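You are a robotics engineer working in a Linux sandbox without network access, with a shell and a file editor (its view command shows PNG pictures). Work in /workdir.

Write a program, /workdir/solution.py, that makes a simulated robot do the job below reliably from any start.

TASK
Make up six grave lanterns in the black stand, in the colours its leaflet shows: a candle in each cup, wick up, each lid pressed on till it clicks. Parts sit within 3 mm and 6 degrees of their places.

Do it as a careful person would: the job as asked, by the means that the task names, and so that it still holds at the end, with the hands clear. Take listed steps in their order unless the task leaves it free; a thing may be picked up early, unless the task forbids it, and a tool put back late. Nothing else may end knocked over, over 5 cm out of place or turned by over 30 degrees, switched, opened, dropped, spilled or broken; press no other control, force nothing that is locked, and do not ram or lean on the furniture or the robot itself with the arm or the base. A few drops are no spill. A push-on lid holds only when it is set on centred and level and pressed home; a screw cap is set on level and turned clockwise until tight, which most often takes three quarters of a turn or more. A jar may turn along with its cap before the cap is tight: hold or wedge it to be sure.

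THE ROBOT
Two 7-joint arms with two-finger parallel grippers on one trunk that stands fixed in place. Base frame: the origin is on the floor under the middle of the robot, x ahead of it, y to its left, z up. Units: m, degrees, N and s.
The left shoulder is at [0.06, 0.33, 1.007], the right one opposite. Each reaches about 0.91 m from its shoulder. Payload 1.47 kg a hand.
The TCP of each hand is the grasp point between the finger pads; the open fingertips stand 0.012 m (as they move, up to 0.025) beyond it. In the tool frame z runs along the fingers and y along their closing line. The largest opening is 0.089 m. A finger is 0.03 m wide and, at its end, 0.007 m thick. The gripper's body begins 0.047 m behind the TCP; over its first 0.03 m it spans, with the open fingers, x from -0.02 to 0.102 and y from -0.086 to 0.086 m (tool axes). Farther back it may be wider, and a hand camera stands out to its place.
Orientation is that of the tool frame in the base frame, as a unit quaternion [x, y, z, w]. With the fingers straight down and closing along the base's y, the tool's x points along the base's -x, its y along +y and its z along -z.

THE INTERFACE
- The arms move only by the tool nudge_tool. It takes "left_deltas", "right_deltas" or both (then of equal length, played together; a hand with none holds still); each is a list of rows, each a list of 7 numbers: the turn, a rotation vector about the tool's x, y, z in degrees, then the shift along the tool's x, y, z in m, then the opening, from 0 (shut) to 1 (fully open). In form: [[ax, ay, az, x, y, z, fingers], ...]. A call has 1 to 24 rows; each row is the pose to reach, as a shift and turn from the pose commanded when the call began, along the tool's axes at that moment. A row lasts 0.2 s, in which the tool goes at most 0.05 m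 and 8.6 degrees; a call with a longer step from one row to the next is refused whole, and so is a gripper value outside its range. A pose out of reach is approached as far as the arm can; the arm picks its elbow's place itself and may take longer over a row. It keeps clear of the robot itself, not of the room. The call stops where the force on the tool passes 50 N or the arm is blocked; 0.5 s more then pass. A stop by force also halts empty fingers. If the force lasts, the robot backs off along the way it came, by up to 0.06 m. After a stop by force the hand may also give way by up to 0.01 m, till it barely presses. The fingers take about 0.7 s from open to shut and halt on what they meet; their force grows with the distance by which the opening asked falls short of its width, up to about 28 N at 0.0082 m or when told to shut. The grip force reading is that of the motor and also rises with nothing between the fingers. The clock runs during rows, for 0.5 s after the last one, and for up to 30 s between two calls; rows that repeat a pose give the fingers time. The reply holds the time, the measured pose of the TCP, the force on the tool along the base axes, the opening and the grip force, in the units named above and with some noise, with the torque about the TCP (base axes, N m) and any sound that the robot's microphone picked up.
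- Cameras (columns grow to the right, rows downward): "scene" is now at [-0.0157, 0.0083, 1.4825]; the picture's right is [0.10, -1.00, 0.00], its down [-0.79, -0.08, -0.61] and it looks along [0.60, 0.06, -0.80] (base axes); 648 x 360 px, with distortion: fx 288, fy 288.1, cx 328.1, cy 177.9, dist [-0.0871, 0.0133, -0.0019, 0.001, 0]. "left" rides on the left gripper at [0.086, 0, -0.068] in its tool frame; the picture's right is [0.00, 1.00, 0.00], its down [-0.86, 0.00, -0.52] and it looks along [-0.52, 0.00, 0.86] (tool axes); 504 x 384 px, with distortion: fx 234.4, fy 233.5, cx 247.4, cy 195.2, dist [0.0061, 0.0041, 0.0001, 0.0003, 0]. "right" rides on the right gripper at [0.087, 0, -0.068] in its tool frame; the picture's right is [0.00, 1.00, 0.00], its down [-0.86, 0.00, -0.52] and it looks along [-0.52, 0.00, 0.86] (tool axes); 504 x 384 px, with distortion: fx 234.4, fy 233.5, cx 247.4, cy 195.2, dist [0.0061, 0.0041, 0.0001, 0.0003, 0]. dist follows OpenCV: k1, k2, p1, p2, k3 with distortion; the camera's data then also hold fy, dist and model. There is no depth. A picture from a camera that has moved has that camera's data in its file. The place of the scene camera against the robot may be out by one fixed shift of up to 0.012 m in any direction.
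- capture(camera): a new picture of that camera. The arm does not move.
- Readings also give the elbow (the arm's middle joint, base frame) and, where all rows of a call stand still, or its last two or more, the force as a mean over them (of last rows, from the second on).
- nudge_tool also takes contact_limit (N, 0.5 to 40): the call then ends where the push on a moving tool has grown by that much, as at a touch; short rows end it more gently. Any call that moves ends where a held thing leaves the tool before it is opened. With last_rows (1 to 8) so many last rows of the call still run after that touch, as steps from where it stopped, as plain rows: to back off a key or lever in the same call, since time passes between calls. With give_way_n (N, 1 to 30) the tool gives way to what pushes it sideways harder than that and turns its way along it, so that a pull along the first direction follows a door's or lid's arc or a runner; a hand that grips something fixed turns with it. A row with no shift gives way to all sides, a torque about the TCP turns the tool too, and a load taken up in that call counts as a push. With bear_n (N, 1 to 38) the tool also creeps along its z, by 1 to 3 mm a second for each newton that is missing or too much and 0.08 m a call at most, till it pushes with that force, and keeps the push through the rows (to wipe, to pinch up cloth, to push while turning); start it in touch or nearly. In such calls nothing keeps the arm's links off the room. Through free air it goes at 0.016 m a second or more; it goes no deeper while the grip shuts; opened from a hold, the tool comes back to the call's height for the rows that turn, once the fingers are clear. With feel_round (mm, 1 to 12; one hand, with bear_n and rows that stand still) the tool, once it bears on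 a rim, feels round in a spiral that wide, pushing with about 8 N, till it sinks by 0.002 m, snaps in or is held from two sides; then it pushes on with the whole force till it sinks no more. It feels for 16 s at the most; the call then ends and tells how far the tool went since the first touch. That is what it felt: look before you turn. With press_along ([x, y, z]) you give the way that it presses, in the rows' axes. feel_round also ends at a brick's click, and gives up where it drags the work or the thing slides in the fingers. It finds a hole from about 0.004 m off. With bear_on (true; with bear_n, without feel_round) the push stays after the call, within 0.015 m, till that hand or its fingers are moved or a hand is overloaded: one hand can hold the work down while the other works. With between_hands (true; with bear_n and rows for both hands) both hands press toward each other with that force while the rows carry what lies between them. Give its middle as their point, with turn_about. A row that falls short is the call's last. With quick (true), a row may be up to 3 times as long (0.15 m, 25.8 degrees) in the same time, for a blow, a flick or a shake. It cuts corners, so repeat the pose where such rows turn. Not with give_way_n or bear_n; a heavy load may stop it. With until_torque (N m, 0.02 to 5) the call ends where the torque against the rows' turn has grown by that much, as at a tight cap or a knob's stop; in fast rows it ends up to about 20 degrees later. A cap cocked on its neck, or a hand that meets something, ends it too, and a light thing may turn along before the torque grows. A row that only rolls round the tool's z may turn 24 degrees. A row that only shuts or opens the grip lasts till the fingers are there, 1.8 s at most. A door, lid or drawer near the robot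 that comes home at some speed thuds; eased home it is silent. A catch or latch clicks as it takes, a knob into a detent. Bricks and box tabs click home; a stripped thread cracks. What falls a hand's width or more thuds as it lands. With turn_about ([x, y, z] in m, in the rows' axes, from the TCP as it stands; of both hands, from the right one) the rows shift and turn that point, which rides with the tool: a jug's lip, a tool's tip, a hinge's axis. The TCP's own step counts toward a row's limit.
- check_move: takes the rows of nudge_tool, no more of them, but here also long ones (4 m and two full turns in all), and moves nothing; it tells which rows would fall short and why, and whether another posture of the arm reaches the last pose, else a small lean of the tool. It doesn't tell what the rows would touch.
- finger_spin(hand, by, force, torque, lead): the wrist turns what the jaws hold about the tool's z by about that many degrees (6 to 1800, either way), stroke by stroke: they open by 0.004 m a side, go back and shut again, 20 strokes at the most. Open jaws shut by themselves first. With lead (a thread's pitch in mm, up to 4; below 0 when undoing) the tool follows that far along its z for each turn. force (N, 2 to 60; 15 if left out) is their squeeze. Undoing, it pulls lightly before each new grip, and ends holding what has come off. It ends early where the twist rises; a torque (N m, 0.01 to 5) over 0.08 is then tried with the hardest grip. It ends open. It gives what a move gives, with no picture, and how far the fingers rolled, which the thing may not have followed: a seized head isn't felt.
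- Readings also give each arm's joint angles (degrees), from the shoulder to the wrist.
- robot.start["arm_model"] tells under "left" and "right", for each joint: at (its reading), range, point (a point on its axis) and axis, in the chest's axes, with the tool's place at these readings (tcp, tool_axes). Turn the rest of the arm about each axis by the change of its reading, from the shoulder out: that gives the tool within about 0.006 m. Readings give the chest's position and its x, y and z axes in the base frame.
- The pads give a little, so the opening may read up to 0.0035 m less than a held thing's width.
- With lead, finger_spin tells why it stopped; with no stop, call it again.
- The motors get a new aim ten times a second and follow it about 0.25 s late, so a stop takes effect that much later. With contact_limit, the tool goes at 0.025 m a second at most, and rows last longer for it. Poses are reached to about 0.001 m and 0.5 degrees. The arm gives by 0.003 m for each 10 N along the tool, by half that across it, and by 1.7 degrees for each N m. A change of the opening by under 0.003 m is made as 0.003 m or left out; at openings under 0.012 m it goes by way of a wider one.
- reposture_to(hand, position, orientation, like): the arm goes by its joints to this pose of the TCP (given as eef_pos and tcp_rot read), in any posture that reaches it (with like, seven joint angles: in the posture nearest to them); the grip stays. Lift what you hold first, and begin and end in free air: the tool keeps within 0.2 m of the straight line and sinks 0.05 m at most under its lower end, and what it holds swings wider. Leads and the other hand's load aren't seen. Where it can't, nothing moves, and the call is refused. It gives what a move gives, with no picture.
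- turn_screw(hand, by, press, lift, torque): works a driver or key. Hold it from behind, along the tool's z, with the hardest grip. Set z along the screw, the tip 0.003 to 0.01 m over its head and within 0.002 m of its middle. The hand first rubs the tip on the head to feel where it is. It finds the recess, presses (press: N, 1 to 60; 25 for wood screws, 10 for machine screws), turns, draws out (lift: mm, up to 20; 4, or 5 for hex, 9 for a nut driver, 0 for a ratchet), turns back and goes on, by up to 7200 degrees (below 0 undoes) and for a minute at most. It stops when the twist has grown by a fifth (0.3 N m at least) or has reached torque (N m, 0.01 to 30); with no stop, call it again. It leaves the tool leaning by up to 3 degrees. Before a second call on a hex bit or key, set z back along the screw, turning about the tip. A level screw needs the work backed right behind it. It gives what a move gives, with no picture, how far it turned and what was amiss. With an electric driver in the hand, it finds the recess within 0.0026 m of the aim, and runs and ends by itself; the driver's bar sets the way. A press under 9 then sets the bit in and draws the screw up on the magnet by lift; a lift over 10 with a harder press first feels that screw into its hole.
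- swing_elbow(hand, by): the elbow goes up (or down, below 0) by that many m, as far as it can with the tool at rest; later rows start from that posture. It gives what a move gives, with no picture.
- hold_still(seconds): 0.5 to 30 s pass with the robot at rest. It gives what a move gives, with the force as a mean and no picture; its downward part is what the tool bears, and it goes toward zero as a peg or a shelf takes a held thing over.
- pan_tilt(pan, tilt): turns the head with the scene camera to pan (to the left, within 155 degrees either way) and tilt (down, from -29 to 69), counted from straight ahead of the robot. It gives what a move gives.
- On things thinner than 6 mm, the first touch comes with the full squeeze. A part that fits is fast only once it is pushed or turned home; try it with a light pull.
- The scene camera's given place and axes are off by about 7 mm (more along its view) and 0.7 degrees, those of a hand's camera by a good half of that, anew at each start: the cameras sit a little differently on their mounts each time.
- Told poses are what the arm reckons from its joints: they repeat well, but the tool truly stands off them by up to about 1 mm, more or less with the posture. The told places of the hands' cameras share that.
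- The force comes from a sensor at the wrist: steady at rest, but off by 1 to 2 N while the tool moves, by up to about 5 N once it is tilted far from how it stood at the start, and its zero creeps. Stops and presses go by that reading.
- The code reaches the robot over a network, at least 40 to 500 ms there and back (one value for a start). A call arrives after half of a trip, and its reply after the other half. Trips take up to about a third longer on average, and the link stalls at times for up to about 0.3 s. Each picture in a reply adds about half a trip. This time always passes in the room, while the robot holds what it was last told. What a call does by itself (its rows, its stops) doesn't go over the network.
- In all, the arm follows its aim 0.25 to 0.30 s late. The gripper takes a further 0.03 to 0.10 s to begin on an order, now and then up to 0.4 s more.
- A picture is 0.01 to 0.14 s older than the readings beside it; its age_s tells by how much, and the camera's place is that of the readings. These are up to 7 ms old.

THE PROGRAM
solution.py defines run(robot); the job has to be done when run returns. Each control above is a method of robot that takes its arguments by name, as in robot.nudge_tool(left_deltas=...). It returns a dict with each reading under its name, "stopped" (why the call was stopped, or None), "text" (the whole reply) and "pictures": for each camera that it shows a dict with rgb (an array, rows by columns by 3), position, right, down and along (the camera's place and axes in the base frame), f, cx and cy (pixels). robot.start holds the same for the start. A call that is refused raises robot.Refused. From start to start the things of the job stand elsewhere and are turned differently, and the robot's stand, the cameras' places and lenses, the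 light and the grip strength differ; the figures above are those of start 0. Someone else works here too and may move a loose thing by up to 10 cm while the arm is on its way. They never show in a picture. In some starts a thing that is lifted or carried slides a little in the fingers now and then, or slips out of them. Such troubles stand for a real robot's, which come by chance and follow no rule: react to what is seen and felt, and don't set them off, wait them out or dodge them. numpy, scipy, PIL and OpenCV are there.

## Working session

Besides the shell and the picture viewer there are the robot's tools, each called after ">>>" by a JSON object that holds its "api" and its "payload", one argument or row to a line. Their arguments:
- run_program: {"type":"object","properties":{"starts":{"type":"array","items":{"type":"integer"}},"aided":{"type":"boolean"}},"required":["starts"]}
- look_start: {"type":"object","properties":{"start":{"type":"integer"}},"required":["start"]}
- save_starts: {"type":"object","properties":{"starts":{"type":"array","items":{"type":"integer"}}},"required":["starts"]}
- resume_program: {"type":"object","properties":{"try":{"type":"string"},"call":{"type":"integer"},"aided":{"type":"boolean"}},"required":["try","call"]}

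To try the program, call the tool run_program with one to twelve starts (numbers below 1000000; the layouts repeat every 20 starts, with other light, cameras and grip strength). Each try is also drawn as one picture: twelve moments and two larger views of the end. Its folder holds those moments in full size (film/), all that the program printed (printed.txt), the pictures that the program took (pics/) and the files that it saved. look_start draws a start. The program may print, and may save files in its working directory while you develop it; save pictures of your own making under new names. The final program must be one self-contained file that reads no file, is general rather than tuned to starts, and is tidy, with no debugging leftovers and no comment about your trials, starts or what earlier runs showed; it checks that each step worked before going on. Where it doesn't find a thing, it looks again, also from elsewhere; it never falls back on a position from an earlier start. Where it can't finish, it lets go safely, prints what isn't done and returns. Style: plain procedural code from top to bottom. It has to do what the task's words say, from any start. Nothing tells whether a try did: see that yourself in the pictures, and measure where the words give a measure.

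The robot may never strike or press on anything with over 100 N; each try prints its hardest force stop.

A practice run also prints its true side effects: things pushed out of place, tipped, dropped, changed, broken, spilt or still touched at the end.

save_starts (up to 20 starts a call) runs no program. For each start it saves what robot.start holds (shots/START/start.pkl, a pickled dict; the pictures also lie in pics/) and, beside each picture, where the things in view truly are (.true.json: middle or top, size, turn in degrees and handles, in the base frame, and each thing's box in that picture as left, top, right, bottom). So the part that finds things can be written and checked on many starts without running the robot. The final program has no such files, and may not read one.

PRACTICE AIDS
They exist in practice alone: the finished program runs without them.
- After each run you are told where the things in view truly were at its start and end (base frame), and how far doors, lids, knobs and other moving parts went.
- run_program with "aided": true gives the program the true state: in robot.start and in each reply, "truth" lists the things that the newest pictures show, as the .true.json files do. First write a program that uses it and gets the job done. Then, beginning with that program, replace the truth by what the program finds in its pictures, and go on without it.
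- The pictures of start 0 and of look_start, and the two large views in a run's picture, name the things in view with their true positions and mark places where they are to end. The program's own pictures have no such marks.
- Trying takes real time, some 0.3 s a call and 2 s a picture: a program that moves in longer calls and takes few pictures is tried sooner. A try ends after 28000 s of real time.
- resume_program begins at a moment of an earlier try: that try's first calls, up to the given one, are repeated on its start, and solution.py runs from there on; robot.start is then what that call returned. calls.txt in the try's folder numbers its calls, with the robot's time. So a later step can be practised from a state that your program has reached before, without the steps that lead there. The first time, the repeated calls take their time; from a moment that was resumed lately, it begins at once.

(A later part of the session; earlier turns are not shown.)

```bash
cd /workdir/dev; cat p1_head.py p2_move.py
```

```text
"""Make up six grave lanterns in the two-tier stand: cups, then candles, then lids pressed home."""
import cv2
import numpy as np
from scipy import ndimage
from scipy.optimize import least_squares, linear_sum_assignment
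from scipy.spatial.transform import Rotation

UP = np.array([0.0, 0.0, 1.0])
HANDS = ("left", "right")
SIDE = {"left": 1, "right": -1}
OTHER = {"left": "right", "right": "left"}
FULL_OPENING = 0.0888
CAMERA_MOUNT = np.array([0.086, 0.0, -0.068])
CAMERA_AIM = np.array([-0.42, 0.0, 0.907])

# The stand, in its own axes: x along the rows, y toward the upper tier, z up from the table.
STAND_HALF = np.array([0.122, 0.080])
SEATS = np.array([[i * 0.080, y, z] for y, z in ((0.04, 0.046), (-0.04, 0.022)) for i in (-1, 0, 1)])
RING_HEIGHT, RING_RADIUS = 0.012, 0.0257

# The parts: outline as (radius, height) pairs, width between the pads, how far the jaws are told to go
# under that width, height of the fingertips over the part's foot, and height of that foot over the seat.
PROFILE = {
    "cup": [(0.0207, 0.0), (0.0255, 0.029), (0.0265, 0.038), (0.026, 0.047), (0.0222, 0.070)],
    "candle": [(0.0165, 0.0), (0.018, 0.002), (0.018, 0.063), (0.0175, 0.064)],
    "lid": [(0.0246, 0.0), (0.0258, 0.009), (0.0244, 0.014), (0.0207, 0.019), (0.016, 0.0235), (0.009, 0.027),
            (0.003, 0.028)],
}
HEIGHT = {kind: outline[-1][1] for kind, outline in PROFILE.items()}
RADIUS = {kind: max(r for r, _ in outline) for kind, outline in PROFILE.items()}
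BRIM = {"cup": 0.0195, "candle": 0.0178}
WIDTH = {"cup": 0.052, "candle": 0.036, "lid": 0.0505}
SQUEEZE = {"cup": 0.006, "candle": 0.009, "lid": 0.009}
TIP_HEIGHT = {"cup": 0.024, "candle": 0.047, "lid": 0.0015}
WAIST = {"cup": 0.038, "candle": 0.046, "lid": 0.008}
SEAT_HEIGHT = {"cup": 0.0, "candle": 0.004, "lid": 0.063}
MOUTH_HEIGHT = {"cup": RING_HEIGHT, "candle": 0.070, "lid": 0.070}
KIND = {"red": "cup", "blue": "cup", "yellow": "cup", "white": "candle", "gold": "lid"}

# The leaflet: the colour of the cup in each seat, and its steps as (layer, seats).
PATTERN = ("red", "blue", "red", "yellow", "red", "yellow")
LAYERS = [(colour, "white", "gold") for colour in PATTERN]
STEPS = ((0, range(3)), (0, range(3, 6)), (1, range(6)), (2, range(6)))

# The grid over the table on which other things are mapped, and how many cells high these are taken to be.
MAP_CORNER, MAP_CELL, MAP_SHAPE = (0.20, -0.80), 0.008, (118, 200, 46)
LEAST_LEVELS, MOST_LEVELS = 12, 41


# ---------------------------------------------------------------- moving

def unit(v):
    return v / np.linalg.norm(v, axis=-1, keepdims=True)


def turn(axis, degrees):
    return Rotation.from_euler(axis, degrees, degrees=True).as_matrix()


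def attitude(heading, lean):
    """Tool axes with the camera's side toward heading and the fingers leaning that way from straight down."""
    h, a = np.broadcast_arrays(np.radians(heading), np.radians(lean))
    x = np.stack([np.cos(h) * np.cos(a), np.sin(h) * np.cos(a), np.sin(a)], -1)
    y = np.stack([np.sin(h), -np.cos(h), 0 * h], -1)
    return np.stack([x, y, np.cross(x, y)], -1)


def heading_lean(axes):
    return np.degrees([np.arctan2(axes[..., 0, 1], -axes[..., 1, 1]), np.arctan2(axes[..., 2, 0], -axes[..., 2, 2])])


def shoulder(hand):
    return np.array([0.06, 0.33 * SIDE[hand], 1.007])


def bearing(hand, point):
    way = point - shoulder(hand)
    return np.degrees(np.arctan2(way[..., 1], way[..., 0]))


def tool_pose(job, hand):
    reading = job["reading"]
    return np.array(reading[hand + "_eef_pos"]), Rotation.from_quat(reading[hand + "_tcp_rot"]).as_matrix()


def fingertip(opening):
    """How far the fingertips stand beyond the TCP."""
    return np.sqrt(0.055 ** 2 - (opening / 2 - 0.0092) ** 2) - 0.030


def note(job, reply):
    job["reading"] = reply
    job["heard"] += str(reply.get("heard", ""))
    return not reply["stopped"]


def send(job, hand, steps, **options):
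    """Play rows of turn and shift with the present grip; tells whether they ran to their end."""
    grip = float(np.clip(job["opening"][hand] / FULL_OPENING, 0, 1))
    rows = [[*map(float, step), grip] for step in steps]
    try:
        return note(job, job["robot"].nudge_tool(**{hand + "_deltas": rows}, **options))
    except job["robot"].Refused:
        return False


def set_fingers(job, hand, opening):
    job["opening"][hand] = opening
    send(job, hand, np.zeros((3, 6)))
    return job["reading"][hand + "_opening"]


def steps_to(poses, place, axes):
    return [[*Rotation.from_matrix(axes.T @ a).as_rotvec(degrees=True), *(axes.T @ (p - place))] for p, a in poses]


def follow(job, hand, poses, step=0.035, **options):
    """Go through poses in straight lines, easing in and out of each; tells whether nothing stopped the hand."""
    place, axes = tool_pose(job, hand)
    track = [(place, axes)]
    for goal, goal_axes in poses:
        swing = Rotation.from_matrix(axes.T @ goal_axes).as_rotvec()
        count = int(np.ceil(max(np.linalg.norm(goal - place) / step, np.degrees(np.linalg.norm(swing)) / 6, 1)))
        for share in np.arange(1, count + 1) / count:
            share -= 0.3 * np.sin(2 * np.pi * share) / (2 * np.pi)
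            track.append((place + share * (goal - place), axes @ Rotation.from_rotvec(share * swing).as_matrix()))
        place, axes = goal, goal_axes
    track.append(track[-1])
    for first in range(1, len(track), 24):
        if not send(job, hand, steps_to(track[first:first + 24], *track[first - 1]), **options):
            return False
    return True


def settle(job, hand, place, axes):
    """Bring the tool exactly to a pose close by; tells whether it got there."""
    for _ in range(4):
        now, now_axes = tool_pose(job, hand)
        miss = (now - place) * [1, 1, 0.4]
        if np.linalg.norm(miss) < 0.0004 and np.abs(now_axes - axes).max() < 0.007:
            return True
        if not follow(job, hand, [(place, axes)], step=0.015):
            return False
    return np.linalg.norm(tool_pose(job, hand)[0] - place) < 0.002


# ---------------------------------------------------------------- room for the hand and reach of the arm

def block(xs, ys, zs):
    return np.stack(np.meshgrid(xs, ys, zs), -1).reshape(-1, 3)


def finger_blocks(opening):
    """Points on the tip, the pad and the link of each finger, in tool axes."""
    y, z = opening / 2, fingertip(opening)
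    across = np.linspace(-0.015, 0.015, 5)
    knuckle, joint = np.array([0, y + 0.015, z - 0.040]), np.array([0, 0.057 + 0.66 * y, -0.030 - 0.8 * y])
    link = np.linspace(knuckle, joint, 5)
    one = [block(across, [y, y + 0.007], [z]), block(across, [y, y + 0.013], z - np.linspace(0.010, 0.040, 4)),
           np.vstack([link + [x, 0, 0] for x in (-0.012, 0.012)])]
    return [[piece * [1, side, 1] for piece in one] for side in (1, -1)]


def hand_points(opening):
    """Points on the outside of the hand in tool axes, and the room that each should have."""
    fingers = np.vstack([piece for finger in finger_blocks(opening) for piece in finger])
    body = np.vstack([
        block(np.linspace(-0.025, 0.025, 3), np.linspace(-0.052, 0.052, 5), [-0.047]),
        block([-0.036, 0.036], np.linspace(-0.052, 0.052, 4), [-0.09, -0.13, -0.17, -0.21, -0.25]),
        block([-0.058], [-0.016, 0.016], [-0.082, -0.118]),
        np.array([[x, y, z] for y in (-0.014, 0.014)
                  for x, z in ((0.06, -0.10), (0.08, -0.075), (0.10, -0.062), (0.115, -0.083))])])
    return np.vstack([fingers, body]), np.r_[np.full(len(fingers), 0.007), np.full(len(body), 0.018)]


def middle(part):
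    return part["foot"] + part["axis"] * HEIGHT[part["kind"]] / 2


def upright(part):
    return part["axis"][2] > 0.99


def resting_parts(job):
    return job["loose"] + [part for stack in job["stacks"] for part in stack]


def shifted(part, place, axes):
    """A part given in a frame that stands at place with these axes."""
    return dict(part, foot=place + axes @ part["foot"], axis=axes @ part["axis"])


def column_gap(beside, above):
    return np.hypot(np.maximum(beside, 0), np.maximum(above, 0)) + np.minimum(np.maximum(beside, above), 0)


def room_at(job, points, skip=()):
    """Distance from points to the stand, the parts but those in skip, and whatever else is on the table."""
    cells = (points - [*MAP_CORNER, job["table"]]) / MAP_CELL
    room = ndimage.map_coordinates(job["clutter"], np.moveaxis(cells, -1, 0), order=1, mode="nearest")
    x, y, z = np.moveaxis((points - job["stand"][:3]) @ turn("z", job["stand"][3]), -1, 0)
    for pitch, row, deck in SEATS[[2, 5]]:
        tier = column_gap(np.abs(x) - STAND_HALF[0], np.abs(y - row) - STAND_HALF[1] / 2)
        ring = np.hypot(np.minimum(np.abs(x), np.abs(np.abs(x) - pitch)), y - row) - RING_RADIUS - 0.002
        room = np.minimum(room, np.minimum(column_gap(tier, z - deck), column_gap(ring, z - deck - RING_HEIGHT)))
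    for part in resting_parts(job):
        if not any(part is other for other in skip):
            offsets = points - middle(part)
            along = offsets @ part["axis"]
            beside = np.sqrt(np.maximum((offsets ** 2).sum(-1) - along ** 2, 0))
            room = np.minimum(room, column_gap(beside - RADIUS[part["kind"]], np.abs(along) - HEIGHT[part["kind"]] / 2))
    return room


def crowding(job, places, axes, opening, skip=()):
    """Cost of tool poses for coming near things: 0 with room to spare, 10 where the hand would touch."""
    points, wanted = hand_points(opening)
    points = places[..., None, :] + points @ np.swapaxes(axes, -1, -2)
    room = room_at(job, points, skip)
    room = np.where(wanted > 0.01, np.minimum(room, points[..., 2] - job["table"]), room)
    share = (room / wanted).min(-1)
    return 10 * np.maximum(1 - share, 0) ** 2 + 0.3 * np.clip(2 - share, 0, 1)


def strain(hand, places, axes):
    """Cost of tool poses for the arm: high when it is stretched or folded, or its wrist straight or wound up."""
    along = axes[..., 2]
    flange = places - 0.247 * along - shoulder(hand)
    forearm = unit(flange)
    for _ in range(3):
        wrist = flange - 0.076 * unit(forearm - along * (forearm * along).sum(-1, keepdims=True) + 1e-9)
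        span = np.linalg.norm(wrist, axis=-1, keepdims=True)
        out = wrist / span
        dip = np.arccos(np.clip((span ** 2 + 0.351 ** 2 - 0.298 ** 2) / (2 * span * 0.351), -1, 1)) + 0.222
        forearm = out * np.cos(dip) - unit(UP - out * out[..., 2:]) * np.sin(dip)
    bend = np.degrees(np.arccos(np.clip((forearm * along).sum(-1), -1, 1)))
    beyond = (np.cross(forearm, along) * unit(np.cross(out, UP))).sum(-1)
    span = span[..., 0]
    return ((np.maximum(span - 0.620, 0) / 0.012) ** 2 + 1000 * np.maximum(span - 0.642, 0)
            + (np.maximum(0.21 - span, 0) / 0.02) ** 2 + (np.maximum(28 - bend, 0) / 8) ** 2
            + (np.maximum(beyond, 0) / 0.15) ** 2)
```

```bash
cd /workdir/dev; cat p3_see.py p35_parts.py
```

```text
# ---------------------------------------------------------------- pictures

def circle(count):
    angles = np.arange(count) * 2 * np.pi / count
    return np.stack([np.cos(angles), np.sin(angles), 0 * angles], -1)


def remount(picture, error):
    """Correct a picture's camera by a shift and a turn in the camera's own axes."""
    told = np.array([picture["right"], picture["down"], picture["along"]], float)
    picture["eye"] = np.array(picture["position"], float) + error[:3] @ told
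    picture["axes"] = Rotation.from_rotvec(error[3:]).as_matrix() @ told


def project(picture, points):
    local = (points - picture["eye"]) @ picture["axes"].T
    depth = np.maximum(local[..., 2], 0.01)
    x, y = np.clip(local[..., 0] / depth, -3, 3), np.clip(local[..., 1] / depth, -3, 3)
    k1, k2, p1, p2, k3 = picture["dist"]
    r = np.minimum(x * x + y * y, 2.6)
    gain = 1 + r * (k1 + r * (k2 + r * k3))
    u = x * gain + 2 * p1 * x * y + p2 * (r + 2 * x * x)
    v = y * gain + 2 * p2 * x * y + p1 * (r + 2 * y * y)
    return np.stack([picture["f"] * u + picture["cx"], picture["fy"] * v + picture["cy"]], -1)


def sight_lines(picture, pixels):
    lens = np.array([[picture["f"], 0, picture["cx"]], [0, picture["fy"], picture["cy"]], [0, 0, 1]])
    flat = cv2.undistortPoints(np.array(pixels, float).reshape(-1, 1, 2), lens, np.array(picture["dist"], float))[:, 0]
    return np.c_[flat, np.ones(len(flat))] @ picture["axes"]


def at_height(picture, pixels, height):
    lines = sight_lines(picture, pixels)
    return picture["eye"] + lines * (height - picture["eye"][2]) / np.minimum(lines[:, 2:], -0.01)


def sample(image, pixels):
    """The image's values at pixels, zero outside it."""
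    flat = pixels.reshape(-1, 2).astype(np.float32)
    padded = np.resize(flat, (-(-len(flat) // 512), 512, 2))
    values = cv2.remap(image, padded, None, cv2.INTER_LINEAR)
    return values.reshape(-1, *image.shape[2:])[:len(flat)].reshape(*pixels.shape[:-1], *image.shape[2:])


def shadow(picture, clouds, grow=0):
    """The mask of the pixels that convex clouds of points cover."""
    mask = np.zeros(picture["image"].shape[:2], np.uint8)
    for points in clouds:
        cv2.fillConvexPoly(mask, cv2.convexHull(project(picture, points).round().astype(np.int32)), 1)
    return cv2.dilate(mask, np.ones((2 * grow + 1,) * 2, np.uint8)).astype(np.float32)


def ramp(value, none, full):
    return np.clip((value - none) / (full - none), 0, 1).astype(np.float32)


def tints(image):
    logs = np.log(image + 6)
    return logs[..., 0] - logs[..., 1], logs[..., 2] - logs[..., 1], logs.max(-1)


def table_tint(image):
    """Redness, blueness and brightness of the table top, the greenest large area, against which colours are judged."""
    red, blue, light = tints(cv2.GaussianBlur(image, (0, 0), 2))
    lit, green = light > np.median(light) - 0.5, -red - 0.7 * blue
    table = lit & (np.abs(green - np.percentile(green[lit], 88)) < 0.07)
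    return [np.median(tint[table]) for tint in (red, blue, light)]


def colour_maps(image, reference):
    """How much each pixel looks like each kind of thing, from 0 to 1; an overexposed one counts as white."""
    red, blue, light = (tint - base for tint, base in zip(tints(image), reference))
    golden = ramp(-blue - 1.1 * red, -0.05, 0.1)
    pale = ramp(red + 0.4 * blue, 0.05, 0.11) * ramp(red - blue, 0.46, 0.34) * ramp(red, 0.36, 0.28)
    green = ramp(np.abs(red + 0.4 * blue), 0.11, 0.05) * ramp(np.abs(blue), 0.2, 0.1)
    glare = ramp(image[..., 0], 243, 251) * ramp(image[..., 2], 170, 195)
    return {
        "red": ramp(red, 0.55, 0.9) * ramp(blue + 0.3 * red, -0.2, 0),
        "blue": ramp(blue, 0.3, 0.55) * ramp(red, 0.2, 0),
        "yellow": ramp(blue, -0.45, -0.9) * golden,
        "gold": ramp(blue, -0.18, -0.42) * golden,
        "white": np.maximum(pale * ramp(blue, 0.28, 0.2) * ramp(light, -0.9, -0.5), glare),
        "table": green * ramp(light, -0.9, -0.6) * (1 - glare),
        "light": light.astype(np.float32),
    }


def finger_shadow(picture):
    place, axes = picture["tool"]
    clouds = []
    for tip, pad, link in finger_blocks(picture["opening"]):
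        root = link * [1, 0.25, 1] + [0, 0, -0.025]
        clouds += [place + np.vstack(cloud) @ axes.T for cloud in ([tip, pad], [link, link[[0, 5]] * [1, 0.7, 1], root])]
    return shadow(picture, clouds, 2)


def take_picture(job, hand):
    """A picture from a hand's camera, with its colour maps and the mask of what the fingers leave clear."""
    note(job, job["robot"].hold_still(seconds=0.5))
    picture = dict(job["robot"].capture(camera=hand)["pictures"][hand], camera=hand,
                   tool=tool_pose(job, hand), opening=job["reading"][hand + "_opening"])
    picture.setdefault("fy", picture["f"])
    picture.setdefault("dist", np.zeros(5))
    image = picture["image"] = cv2.GaussianBlur(np.asarray(picture.pop("rgb"), np.float32), (0, 0), 0.7)
    if hand not in job["tint"]:
        job["tint"][hand] = table_tint(image)
    picture.update(colour_maps(image, job["tint"][hand]))
    remount(picture, job["mount"][hand])
    picture["clear"] = 1 - finger_shadow(picture)
    return picture


def peak(scores, offsets):
    """For each row of scores, the offset of its highest point, between the samples, and its height."""
    rows, best = np.arange(len(scores)), scores[:, 1:-1].argmax(1) + 1
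    before, top, after = (scores[rows, best + k] for k in (-1, 0, 1))
    shift = np.clip((after - before) / np.maximum(2 * (2 * top - before - after), 1e-6), -0.5, 0.5)
    return offsets[best] + shift * (offsets[1] - offsets[0]), top


def across_line(picture, points, along, outward):
    """Pixels of points on a line in space, and the picture's direction across that line, toward outward."""
    pixels = project(picture, points)
    normals = unit(project(picture, points + 1e-4 * along) - pixels + 1e-9)[:, ::-1] * [1, -1]
    sign = np.sign(((project(picture, points + 1e-4 * outward) - pixels) * normals).sum(1, keepdims=True))
    return pixels, normals * sign


# ---------------------------------------------------------------- the stand and the cameras' mounts

RING_RAYS = np.tile(circle(28), (len(SEATS), 1))
RING_POINTS = np.repeat(SEATS, 28, 0) + RING_RADIUS * RING_RAYS + RING_HEIGHT * UP


def ridges(picture):
    """Thin bright colourless lines on a dark ground, as the tops of the rings are."""
    if "ridges" not in picture:
        grey = picture["image"].min(2)
        ground = cv2.GaussianBlur(picture["image"].max(2), (0, 0), 3)
        picture["ridges"] = np.tanh(2 * (grey - cv2.GaussianBlur(grey, (0, 0), 3)) / (ground + 15))
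    return picture["ridges"]


def seat_evidence(pictures, grid, cell, colour):
    """For each point of a level grid, how much it looks like a seat: an empty one, or one topped by this colour."""
    if colour:
        top = (SEAT_HEIGHT[KIND[colour]] + 0.9 * HEIGHT[KIND[colour]]) * UP
        flat = np.mean([sample(picture[colour], project(picture, grid + top)) for picture in pictures], 0)
        return np.maximum(cv2.GaussianBlur(flat, (0, 0), 2) - cv2.GaussianBlur(flat, (0, 0), 8), 0)
    flat = np.mean([sample(np.maximum(ridges(picture), 0), project(picture, grid + RING_HEIGHT * UP)) for picture in pictures], 0)
    kernel = np.exp(-((np.hypot(*np.mgrid[-8:9, -8:9]) * cell - RING_RADIUS) / 0.003) ** 2)
    return np.sqrt(np.maximum(cv2.filter2D(flat, -1, kernel / kernel.sum()) - cv2.GaussianBlur(flat, (0, 0), 2), 0))


def search_stand(job, pictures, heights):
    """The rough pose (x, y, table height, yaw) that matches the six seats best, anywhere on the table."""
    cell = 0.004
    grid = block(np.arange(0.3, 1.0, cell), np.arange(-0.5, 0.5, cell), [0.0]).reshape(250, -1, 3)
    looks = [(seat[2], stack[-1]["colour"] if stack else None) for seat, stack in zip(SEATS, job["stacks"])]
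    best = (-np.inf, None)
    for height in heights:
        maps = {look: seat_evidence(pictures, grid + (height + look[0]) * UP, cell, look[1]) for look in set(looks)}
        for yaw in range(-180, 180, 3):
            shifts = (SEATS @ turn("z", yaw).T / cell).round().astype(int)
            score = np.mean([np.roll(maps[look], (-j, -i), (0, 1)) for look, (i, j, _) in zip(looks, shifts)], 0)
            if score.max() > best[0]:
                best = (score.max(), np.array([*grid.reshape(-1, 3)[score.argmax(), :2], height, yaw]))
    return best[1]


def ring_points(stand):
    return stand[:3] + RING_POINTS @ turn("z", stand[3]).T


def trace_rings(picture, stand, reach):
    """Where the ring tops show near where they are expected: pixels, directions across them, and weights."""
    rays = RING_RAYS @ turn("z", stand[3]).T
    pixels, normals = across_line(picture, ring_points(stand), np.cross(UP, rays), rays)
    offsets = np.arange(-reach, reach + 0.1, 0.5)
    lines = pixels[:, None] + offsets[:, None] * normals[:, None]
    found, strength = peak(sample(ridges(picture), lines), offsets)
    seen = sample(picture["clear"], lines).min(1) > 0.99
    return pixels + found[:, None] * normals, normals, ramp(strength, 0.08, 0.3) * seen


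def misfit(picture, points, trace):
    pixels, normals, weights = trace
    return weights * ((project(picture, points) - pixels) * normals).sum(1)


def ring_share(picture, stand, chosen=True):
    """The share of the chosen ring points in sight at which a ring's top does show."""
    points = ring_points(stand)
    pixels, _, weights = trace_rings(picture, stand, 4)
    expected = project(picture, points)
    seen = chosen & (sample(cv2.erode(picture["clear"], np.ones((7, 7))), expected) > 0.99)
    return ((weights > 0.5) & (np.linalg.norm(pixels - expected, axis=1) < 1.3) & seen).sum() / max(seen.sum(), 12)


def finger_edges(opening):
    """Points on the outline of the open fingers as the hand's camera sees it, with directions along and out."""
    y, z = opening / 2, fingertip(opening) - 0.0026
    edges = ([[(0.015, y + d, z), (0, 1, 0), (1, 0, 1)] for d in (0.0032, 0.004, 0.0048, 0.0056)]
             + [[(x, y, z), (1, 0, 0), (0, -1, 0)] for x in (0.007, 0.002, -0.003, -0.008)]
             + [[(-0.0145, y, z - d), (0, 0, 1), (0, -1, 0)] for d in (0.010, 0.018, 0.026)]
             + [[(0.015, y + 0.0075, z - d), (0, 0, 1), (0, 1, 0)] for d in (0.004, 0.007, 0.010)])
    return np.moveaxis(np.vstack([edges, np.array(edges) * [1, -1, 1]]), 1, 0)


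def trace_fingers(pictures, reach):
    """The finger edges in the mean of a hand's pictures, in which all else blurs out."""
    first, (place, axes) = pictures[0], pictures[0]["tool"]
    points, along, outward = finger_edges(first["opening"]) @ axes.T
    pixels, normals = across_line(first, place + points, along, outward)
    mean = np.mean([picture["image"].mean(2) for picture in pictures], 0)
    offsets = np.arange(-reach, reach + 0.1, 0.5)
    profile = sample(mean, pixels[:, None] + offsets[:, None] * normals[:, None])
    found, strength = peak(np.gradient(profile, 0.5, axis=1), offsets)
    return place + points, (pixels + found[:, None] * normals, normals, ramp(strength, 4, 10))


def calibrate(job, pictures):
    """Fit the stand's pose and the hand cameras' mounts to the rings and the fingers."""
    hands = [hand for hand in HANDS if any(picture["camera"] == hand for picture in pictures)]
    spread = np.array([0.004] * 3 + [0.007] * 3)
    stand_spread, first = np.array([0.03, 0.03, 0.03, 10]), job["stand"].copy()

    def apply(values):
        job["stand"] = first + values[:4] * stand_spread
        for k, hand in enumerate(hands):
            job["mount"][hand] = values[4 + 6 * k:10 + 6 * k] * spread
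        for picture in pictures:
            remount(picture, job["mount"][picture["camera"]])

    def residuals(values):
        apply(values)
        rings, sags = ring_points(job["stand"]), 0.0005 * values[4 + 6 * len(hands):].reshape(-1, 3)
        errors = np.concatenate([misfit(*args) for args in zip(pictures, rings + sags[:, None], ring_traces)])
        edges = np.concatenate([misfit(own[0], *trace) for own, trace in zip(by_hand, finger_traces)])
        return np.r_[values, soften(errors, reach / 6), 2.5 * soften(edges, reach / 3)]

    by_hand = [[picture for picture in pictures if picture["camera"] == hand] for hand in hands]
    values = np.zeros(4 + 6 * len(hands) + 3 * len(pictures))
    for reach in (11, 8, 5, 2.5, 2.5):
        ring_traces = [trace_rings(picture, job["stand"], reach) for picture in pictures]
        finger_traces = [trace_fingers(own, 1.8 * reach) for own in by_hand]
        values = least_squares(residuals, values, max_nfev=8).x
        apply(values)


def soften(errors, scale):
    """Residuals whose squares grow ever more slowly beyond scale, so that stray ones count little."""
    return np.sign(errors) * scale * np.sqrt(np.log1p((errors / scale) ** 2))


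# ---------------------------------------------------------------- finding parts

def new_part(colour, foot, axis=UP):
    return {"colour": colour, "kind": KIND[colour], "foot": np.array(foot, float), "axis": np.array(axis, float)}


def flipped(part):
    return dict(part, foot=part["foot"] + HEIGHT[part["kind"]] * part["axis"], axis=-part["axis"])


def tilting(axis):
    """The least turn that takes the vertical to an axis."""
    hinge = unit(np.cross(UP, axis) + [1e-9, 0, 0])
    return Rotation.from_rotvec(hinge * np.arccos(np.clip(axis[2], -1, 1))).as_matrix()


def surface(part, count=36):
    rings = np.vstack([radius * circle(count) + height * UP for radius, height in PROFILE[part["kind"]]])
    return part["foot"] + rings @ tilting(part["axis"]).T


def pixel_size(picture, point):
    return max((point - picture["eye"]) @ picture["axes"][2], 0.03) / picture["f"]


def outline(picture, points, count=56):
    """Evenly spaced points on the outline of a convex cloud, their pixels, and the directions out of it."""
    pixels = project(picture, points)
    hull = cv2.convexHull(pixels.astype(np.float32), returnPoints=False)[:, 0]
    hull = np.r_[hull, hull[0]]
    length = np.r_[0, np.cumsum(np.linalg.norm(np.diff(pixels[hull], axis=0), axis=1))]
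    spots = np.linspace(0, length[-1], count, endpoint=False)
    points = np.stack([np.interp(spots, length, values) for values in points[hull].T], 1)
    pixels = project(picture, points)
    normals = unit(np.roll(pixels, -1, 0) - np.roll(pixels, 1, 0) + 1e-9)[:, ::-1] * [1, -1]
    return points, pixels, normals * np.sign((normals * (pixels - pixels.mean(0))).sum())


def near_brim(picture, part):
    """The near side of a cup's mouth or a candle's top, which shows within its outline: points, pixels, directions."""
    top = part["foot"] + HEIGHT[part["kind"]] * part["axis"]
    rays = circle(40) @ tilting(part["axis"]).T
    points = top + BRIM.get(part["kind"], 0) * rays
    sight = unit(picture["eye"] - points)
    shown = ((sight * rays).sum(1) > 0.08) & (sight @ part["axis"] > 0.15) & (part["kind"] in BRIM)
    return points[shown], *across_line(picture, points[shown], np.cross(part["axis"], rays[shown]), rays[shown])


def trace_part(picture, part, reach, clear):
    """Look for a part's edges within reach of where they should be: points, directions, offsets, weights, seen."""
    rim = outline(picture, surface(part))
    points, pixels, normals = (np.vstack(pair) for pair in zip(rim, near_brim(picture, part)))
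    reach = max(reach / pixel_size(picture, middle(part)), 2.0)
    offsets = np.arange(-np.ceil(reach) - 3, np.ceil(reach) + 3.1, 0.5)
    lines = pixels[:, None] + offsets[:, None] * normals[:, None]
    colours, own = sample(picture["image"], lines), sample(picture[part["colour"]], lines)
    change = colours[:, 8:-4] - colours[:, 4:-8]
    contrast = np.linalg.norm(change - 0.6 * change.mean(-1, keepdims=True), axis=-1) / (colours.mean() + 60)
    inside, outside = own[:, :-12], own[:, 12:]
    alike = ramp(colours[:, 12:].mean(-1) / (colours[:, :-12].mean(-1) + 1), 0.7, 0.95) if part["colour"] == "white" else 1
    sure = inside * (1 - 0.8 * outside * alike)
    sure[len(rim[0]):] = outside[len(rim[0]):]
    free = ndimage.minimum_filter1d(sample(clear, lines), 7, axis=1)[:, 6:-6] > 0.99
    offsets = offsets[6:-6]
    scores = np.sqrt(contrast) * ndimage.maximum_filter1d(sure, 3, axis=1) * free
    found, strength = peak(scores * (1 - 0.2 * (offsets / (reach + 3)) ** 2), offsets)
    glossy_foot = ((points - part["foot"]) @ part["axis"] < 0.020) & (part["kind"] == "cup")
    return points, normals, found, ramp(strength - 0.2 * glossy_foot, 0.08, 0.2), free[:, len(offsets) // 2]


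def unhidden(picture, part, others):
    """The mask of the pixels at which neither a finger nor a nearer part hides this one."""
    sight, nearer = picture["eye"] - middle(part), []
    for other in others:
        way = middle(other) - middle(part)
        if 0.02 < np.hypot(*way[:2]) < 0.2 and way @ (sight * [1, 1, 0.5]) > 0:
            nearer.append(surface(other, 12))
    return picture["clear"] * (1 - shadow(picture, nearer, 1)) if nearer else picture["clear"]


def resting_freedom(part):
    """The ways in which a part on the table may be off: columns of shift and turn, one deviation each."""
    return np.diag([0.02, 0.02, 0.0005, 0, 0, 0] if abs(part["axis"][2]) > 0.99 else [0.02, 0.02, 0.0005, 0.03, 0.03, 0.5])


def held_freedom(part, place, axes):
    """The ways in which a held part may slide between the pads and swivel about them."""
    x, y, z = axes.T
    swivel = np.r_[np.cross(y, middle(part) - place - 0.01 * z), y]
    return np.array([[*0.002 * x, 0, 0, 0], [*0.0004 * y, 0, 0, 0], [*0.003 * z, 0, 0, 0], [*0.003 * UP, 0, 0, 0],
                     0.04 * swivel]).T


def fit_part(pictures, guess, freedom, reaches, others=()):
    """The part moved within its freedom till its outline lies on the edges in the pictures."""
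    views = [(picture, unhidden(picture, guess, others)) for picture in pictures]
    part, values = dict(guess), np.zeros(freedom.shape[1])
    for reach in reaches:
        normal, pull = np.eye(len(values)), -values
        for picture, clear in views:
            points, normals, found, weights, _ = trace_part(picture, part, reach, clear)
            slopes = project(picture, points[:, None] + 1e-4 * np.eye(3)) - project(picture, points)[:, None]
            slopes = np.einsum("nij,nj->ni", slopes, normals) / 1e-4
            rows = np.c_[slopes, np.cross(points - middle(part), slopes)] @ freedom
            size = pixel_size(picture, middle(part))
            weights = weights / (1 + (found / max(0.4 * reach / size, 0.8)) ** 2) / (1.5 ** 2 + (0.001 / size) ** 2)
            normal, pull = normal + rows.T * weights @ rows, pull + rows.T * weights @ found
        values = values + np.linalg.solve(normal, pull)
        move = freedom @ values
        part["axis"] = Rotation.from_rotvec(move[3:]).apply(guess["axis"])
        part["foot"] = middle(guess) + move[:3] - part["axis"] * HEIGHT[part["kind"]] / 2
    return part


def match(picture, part, clear):
    """How well a part's outline and colour agree with a picture, from 0 to 1, and the share of it in sight."""
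    _, _, found, weights, seen = trace_part(picture, part, 0.005, clear)
    if not seen.any():
        return 0.0, 0.0
    slack = 0.8 + 0.0008 / pixel_size(picture, middle(part))
    pixels = outline(picture, surface(part))[1]
    within = pixels + np.array([0.15, 0.3, 0.5])[:, None, None] * (pixels.mean(0) - pixels)
    own = sample(picture[part["colour"]], within) + 0.7 * (part["kind"] == "cup") * sample(picture["white"], within)
    coloured = np.average(own, weights=sample(clear, within) + 1e-6)
    return float((weights * ramp(np.abs(found), 2 * slack, slack))[seen].mean() * ramp(coloured, 0.2, 0.7)), seen.mean()


def agreement(pictures, part, others=(), least_seen=0.5):
    """The match of a part over the better half of the pictures that show it; in the rest it may be hidden."""
    matches = [match(picture, part, unhidden(picture, part, others)) for picture in pictures]
    scores = sorted((score for score, seen in matches if seen > least_seen), reverse=True)
    count = max((len(scores) + 1) // 2, min(len(pictures), 2), 1)
    return sum(scores[:count]) / count


def top_mark(picture, part):
    """How clearly the end that is taken for a part's top shows a wick or an open mouth: over 1 if it does."""
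    top = part["foot"] + HEIGHT[part["kind"]] * part["axis"]
    if part["kind"] == "candle":
        across = unit(np.cross(part["axis"], picture["eye"] - top) + 1e-6)
        wick = top + 0.001 * np.arange(1, 9)[:, None, None] * part["axis"] + 0.0005 * np.arange(-11, 12)[:, None] * across
        light = np.log(sample(picture["image"], project(picture, wick))[..., 0] + 6).reshape(2, 4, -1).mean(1)
        sides = np.array([light[:, :-12], light[:, 12:]]) - light[:, 6:-6]
        return max(sides.min(0).max(), (-sides).min(0).max()) / 0.08
    rays = circle(24) @ tilting(part["axis"]).T
    rays = rays[rays @ unit(picture["eye"] - top) < 0.1]
    radii = np.array([0.012, 0.015, 0.0195, 0.0205, 0.0215])[:, None, None]
    strength = np.ptp(sample(picture["image"], project(picture, top + radii * rays)), axis=-1) + 5
    return np.median(np.log(strength[2:].max(0) / strength[:2].mean(0))) / 0.12


def right_way_round(picture, part):
    """The part with its top at the end that has the wick, mouth or dome; a lying cup's mouth is its higher end."""
    if part["kind"] == "lid":
        other = fit_part([picture], flipped(part), resting_freedom(part), (0.008, 0.006, 0.004, 0.003))
        return other if agreement([picture], other) > agreement([picture], part) + 0.1 else part
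    if part["kind"] == "cup" and abs(part["axis"][2]) < 0.7:
        return part if part["axis"][2] > -0.02 else flipped(part)
    near = part if part["axis"] @ (picture["eye"] - middle(part)) > 0 else flipped(part)
    return near if top_mark(picture, near) > 1 else flipped(near)


def showing(pictures, point):
    return [picture for picture in pictures if sample(picture["clear"], project(picture, point + 0.02 * circle(6))).any()]


def blobs(picture, colour, table):
    """Places on the table over which the picture shows a patch of a part's colour and about its width."""
    kind = KIND[colour]
    mask = picture[colour] > 0.5
    if colour == "white":
        mask &= picture["light"] > cv2.dilate(picture["light"], np.ones((15, 15))) - 0.45
    mask = ndimage.binary_fill_holes(cv2.morphologyEx(mask.astype(np.uint8), cv2.MORPH_CLOSE, np.ones((3, 3))))
    depth = cv2.GaussianBlur(cv2.distanceTransform(mask.astype(np.uint8), cv2.DIST_L2, 5), (0, 0), 2)
    pixels = np.argwhere((depth == cv2.dilate(depth, np.ones((9, 9)))) & (depth > 2.5))[:, ::-1]
    places = at_height(picture, pixels, table + 0.5 * HEIGHT[kind]) if len(pixels) else []
    return [np.r_[place[:2], table] for (u, v), place in zip(pixels, places)
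            if 0.45 < depth[v, u] * pixel_size(picture, place) / RADIUS[kind] < 1.5
            and 0.2 < place[0] < 1.05 and abs(place[1]) < 0.8]


def poses_at(colour, place, fallen):
    """The ways in which a part may rest at a place on the table."""
    kind = KIND[colour]
    if not fallen:
        return [new_part(colour, place)]
    if kind == "lid":
        return [new_part(colour, place), flipped(new_part(colour, place))]
    return [new_part(colour, place)] + [new_part(colour, place + RADIUS[kind] * UP - axis * HEIGHT[kind] / 2, axis)
                                        for axis in circle(8)[:4]]


def apart(part, others, gap=0.03):
    return all(np.linalg.norm((middle(part) - middle(other))[:2]) > gap for other in others)


def on_table(job, part):
    """Whether a part's middle is over the table top and beside the stand."""
    cell = (middle(part)[:2] - MAP_CORNER) / MAP_CELL
    local = (middle(part) - job["stand"][:3]) @ turn("z", job["stand"][3])
    return (np.abs(local[:2]) > STAND_HALF).any() and ndimage.map_coordinates(job["top"], cell[:, None], order=0)[0]


def find_parts(job, pictures, colours, known=(), fallen=False):
    """Parts of these colours on the table, other than the known ones, the surest first."""
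    tried, found = [], []
    for colour in colours:
        for picture in pictures:
            for place in blobs(picture, colour, job["table"]):
                seed = new_part(colour, place)
                own = [part for part in found if part["colour"] == colour and part["score"] > 0.8]
                if not (apart(seed, [*known, *own], 0.02) and apart(seed, [t for t in tried if t["colour"] == colour], 0.008)):
                    continue
                tried.append(seed)
                views = sorted(showing(pictures, middle(seed)), key=lambda view: np.linalg.norm(view["eye"] - place))[:6]
                for guess in poses_at(colour, place, fallen):
                    part = fit_part(views, guess, resting_freedom(guess), (0.02, 0.014, 0.008), known)
                    if agreement(views, part, known) > 0.15:
                        part = flipped(part) if part["axis"][2] < 0 and part["kind"] == "cup" else part
                        part = fit_part(views, part, resting_freedom(part), (0.008, 0.005, 0.003), known)
                        found.append(dict(part, score=agreement(views, part, known)))
    parts = []
    for part in sorted(found, key=lambda part: -part["score"]):
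        if part["score"] > 0.2 and on_table(job, part) and apart(part, [*known, *parts]):
            parts.append(part)
    return parts


def find_stray(job, pictures, colour):
    """The best match for a part that has fallen onto the stand or against it, in any attitude."""
    known = resting_parts(job)
    steps = np.arange(-0.16, 0.16, 0.008)
    grid = job["stand"][:3] + block(steps, steps[5:-5], np.arange(0.016, 0.17, 0.008)) @ turn("z", job["stand"][3]).T
    grid = grid[room_at(job, grid) > -0.003]
    votes = np.ones(len(grid))
    for picture in pictures:
        alike = [surface(part, 12) for part in known if {part["colour"], colour} in ({colour}, {"yellow", "gold"})]
        mask = picture[colour] * (1 - 0.8 * shadow(picture, alike, 1)) * (colour != "white" or picture["light"] > -0.2)
        mask = np.where(picture["clear"] > 0, mask, 0.3).astype(np.float32)
        votes *= 0.1 + sample(cv2.GaussianBlur(mask, (0, 0), 9), project(picture, grid))
    free, found = np.diag([0.02, 0.02, 0.02, 0.5, 0.5, 0.5]), []
    axes = [unit(axis) for axis in block(*[[-1.0, 0.0, 1.0]] * 3) if axis.any()]
    for _ in range(3):
        centre = grid[votes.argmax()]
        votes[np.linalg.norm(grid - centre, axis=1) < 0.035] = 0
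        for axis in axes if KIND[colour] == "lid" else axes[13:]:
            part = new_part(colour, centre - axis * HEIGHT[KIND[colour]] / 2, axis)
            part = fit_part(pictures, part, free, (0.016, 0.014, 0.011, 0.008))
            part = fit_part(pictures, part, free, (0.007, 0.005, 0.003), known)
            part = flipped(part) if part["axis"][2] < 0 and part["kind"] != "lid" else part
            if all(np.linalg.norm(middle(part) - middle(other)) > 0.025 for other in known):
                found.append(dict(part, score=agreement(pictures, part, known, 0.35)))
    return max(found, key=lambda part: part["score"] + 0.1 * abs(part["axis"][2]), default=None)


# ---------------------------------------------------------------- mapping what else is on the table

def stand_blocks(job):
    corners = [block([-STAND_HALF[0], STAND_HALF[0]], [0, 2 * y], [0, z + RING_HEIGHT]) for _, y, z in SEATS[[1, 4]]]
    return [job["stand"][:3] + tier @ turn("z", job["stand"][3]).T for tier in corners]


def map_grid(job):
    cells = np.moveaxis(np.indices((*MAP_SHAPE[:2], 1)), 0, -1)[:, :, 0]
    return cells * MAP_CELL + [*MAP_CORNER, job["table"]]


def map_clutter(job, pictures):
    """Carve the space over the table: it is free wherever bare table, a part or the stand shows through it."""
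    grid = map_grid(job)
    free, sighted = np.zeros(MAP_SHAPE, bool), np.zeros(MAP_SHAPE[:2], int)
    known = [surface(part, 12) for part in job["loose"]] + stand_blocks(job)
    for picture in pictures:
        bare = cv2.morphologyEx((picture["table"] > 0.5).astype(np.float32), cv2.MORPH_OPEN, np.ones((5, 5)))
        sighted += sample(bare, project(picture, grid)) > 0.99
        bare = np.maximum(bare, shadow(picture, known, 3)) * picture["clear"]
        for level in range(MAP_SHAPE[2]):
            free[..., level] |= sample(bare, project(picture, grid + level * MAP_CELL * UP)) > 0.99
    hull = cv2.convexHull(np.argwhere(ndimage.binary_opening(sighted > 1, iterations=2))[:, ::-1].astype(np.int32))
    job["top"] = cv2.fillConvexPoly(np.zeros(MAP_SHAPE[:2], np.uint8), hull, 1)
    top = ndimage.binary_erosion(job["top"], iterations=2)
    taken = ndimage.binary_opening(top & ~free[..., 0], np.ones((2, 2)))
    free[..., :LEAST_LEVELS], free[..., MOST_LEVELS:] = False, True
    solid = np.logical_and.accumulate(~free, 2) & taken[..., None]
    job["clutter"] = ndimage.distance_transform_edt(~solid, sampling=MAP_CELL) - MAP_CELL / 2
    job["bare"] = ndimage.distance_transform_edt(top & ~taken, sampling=MAP_CELL)
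```

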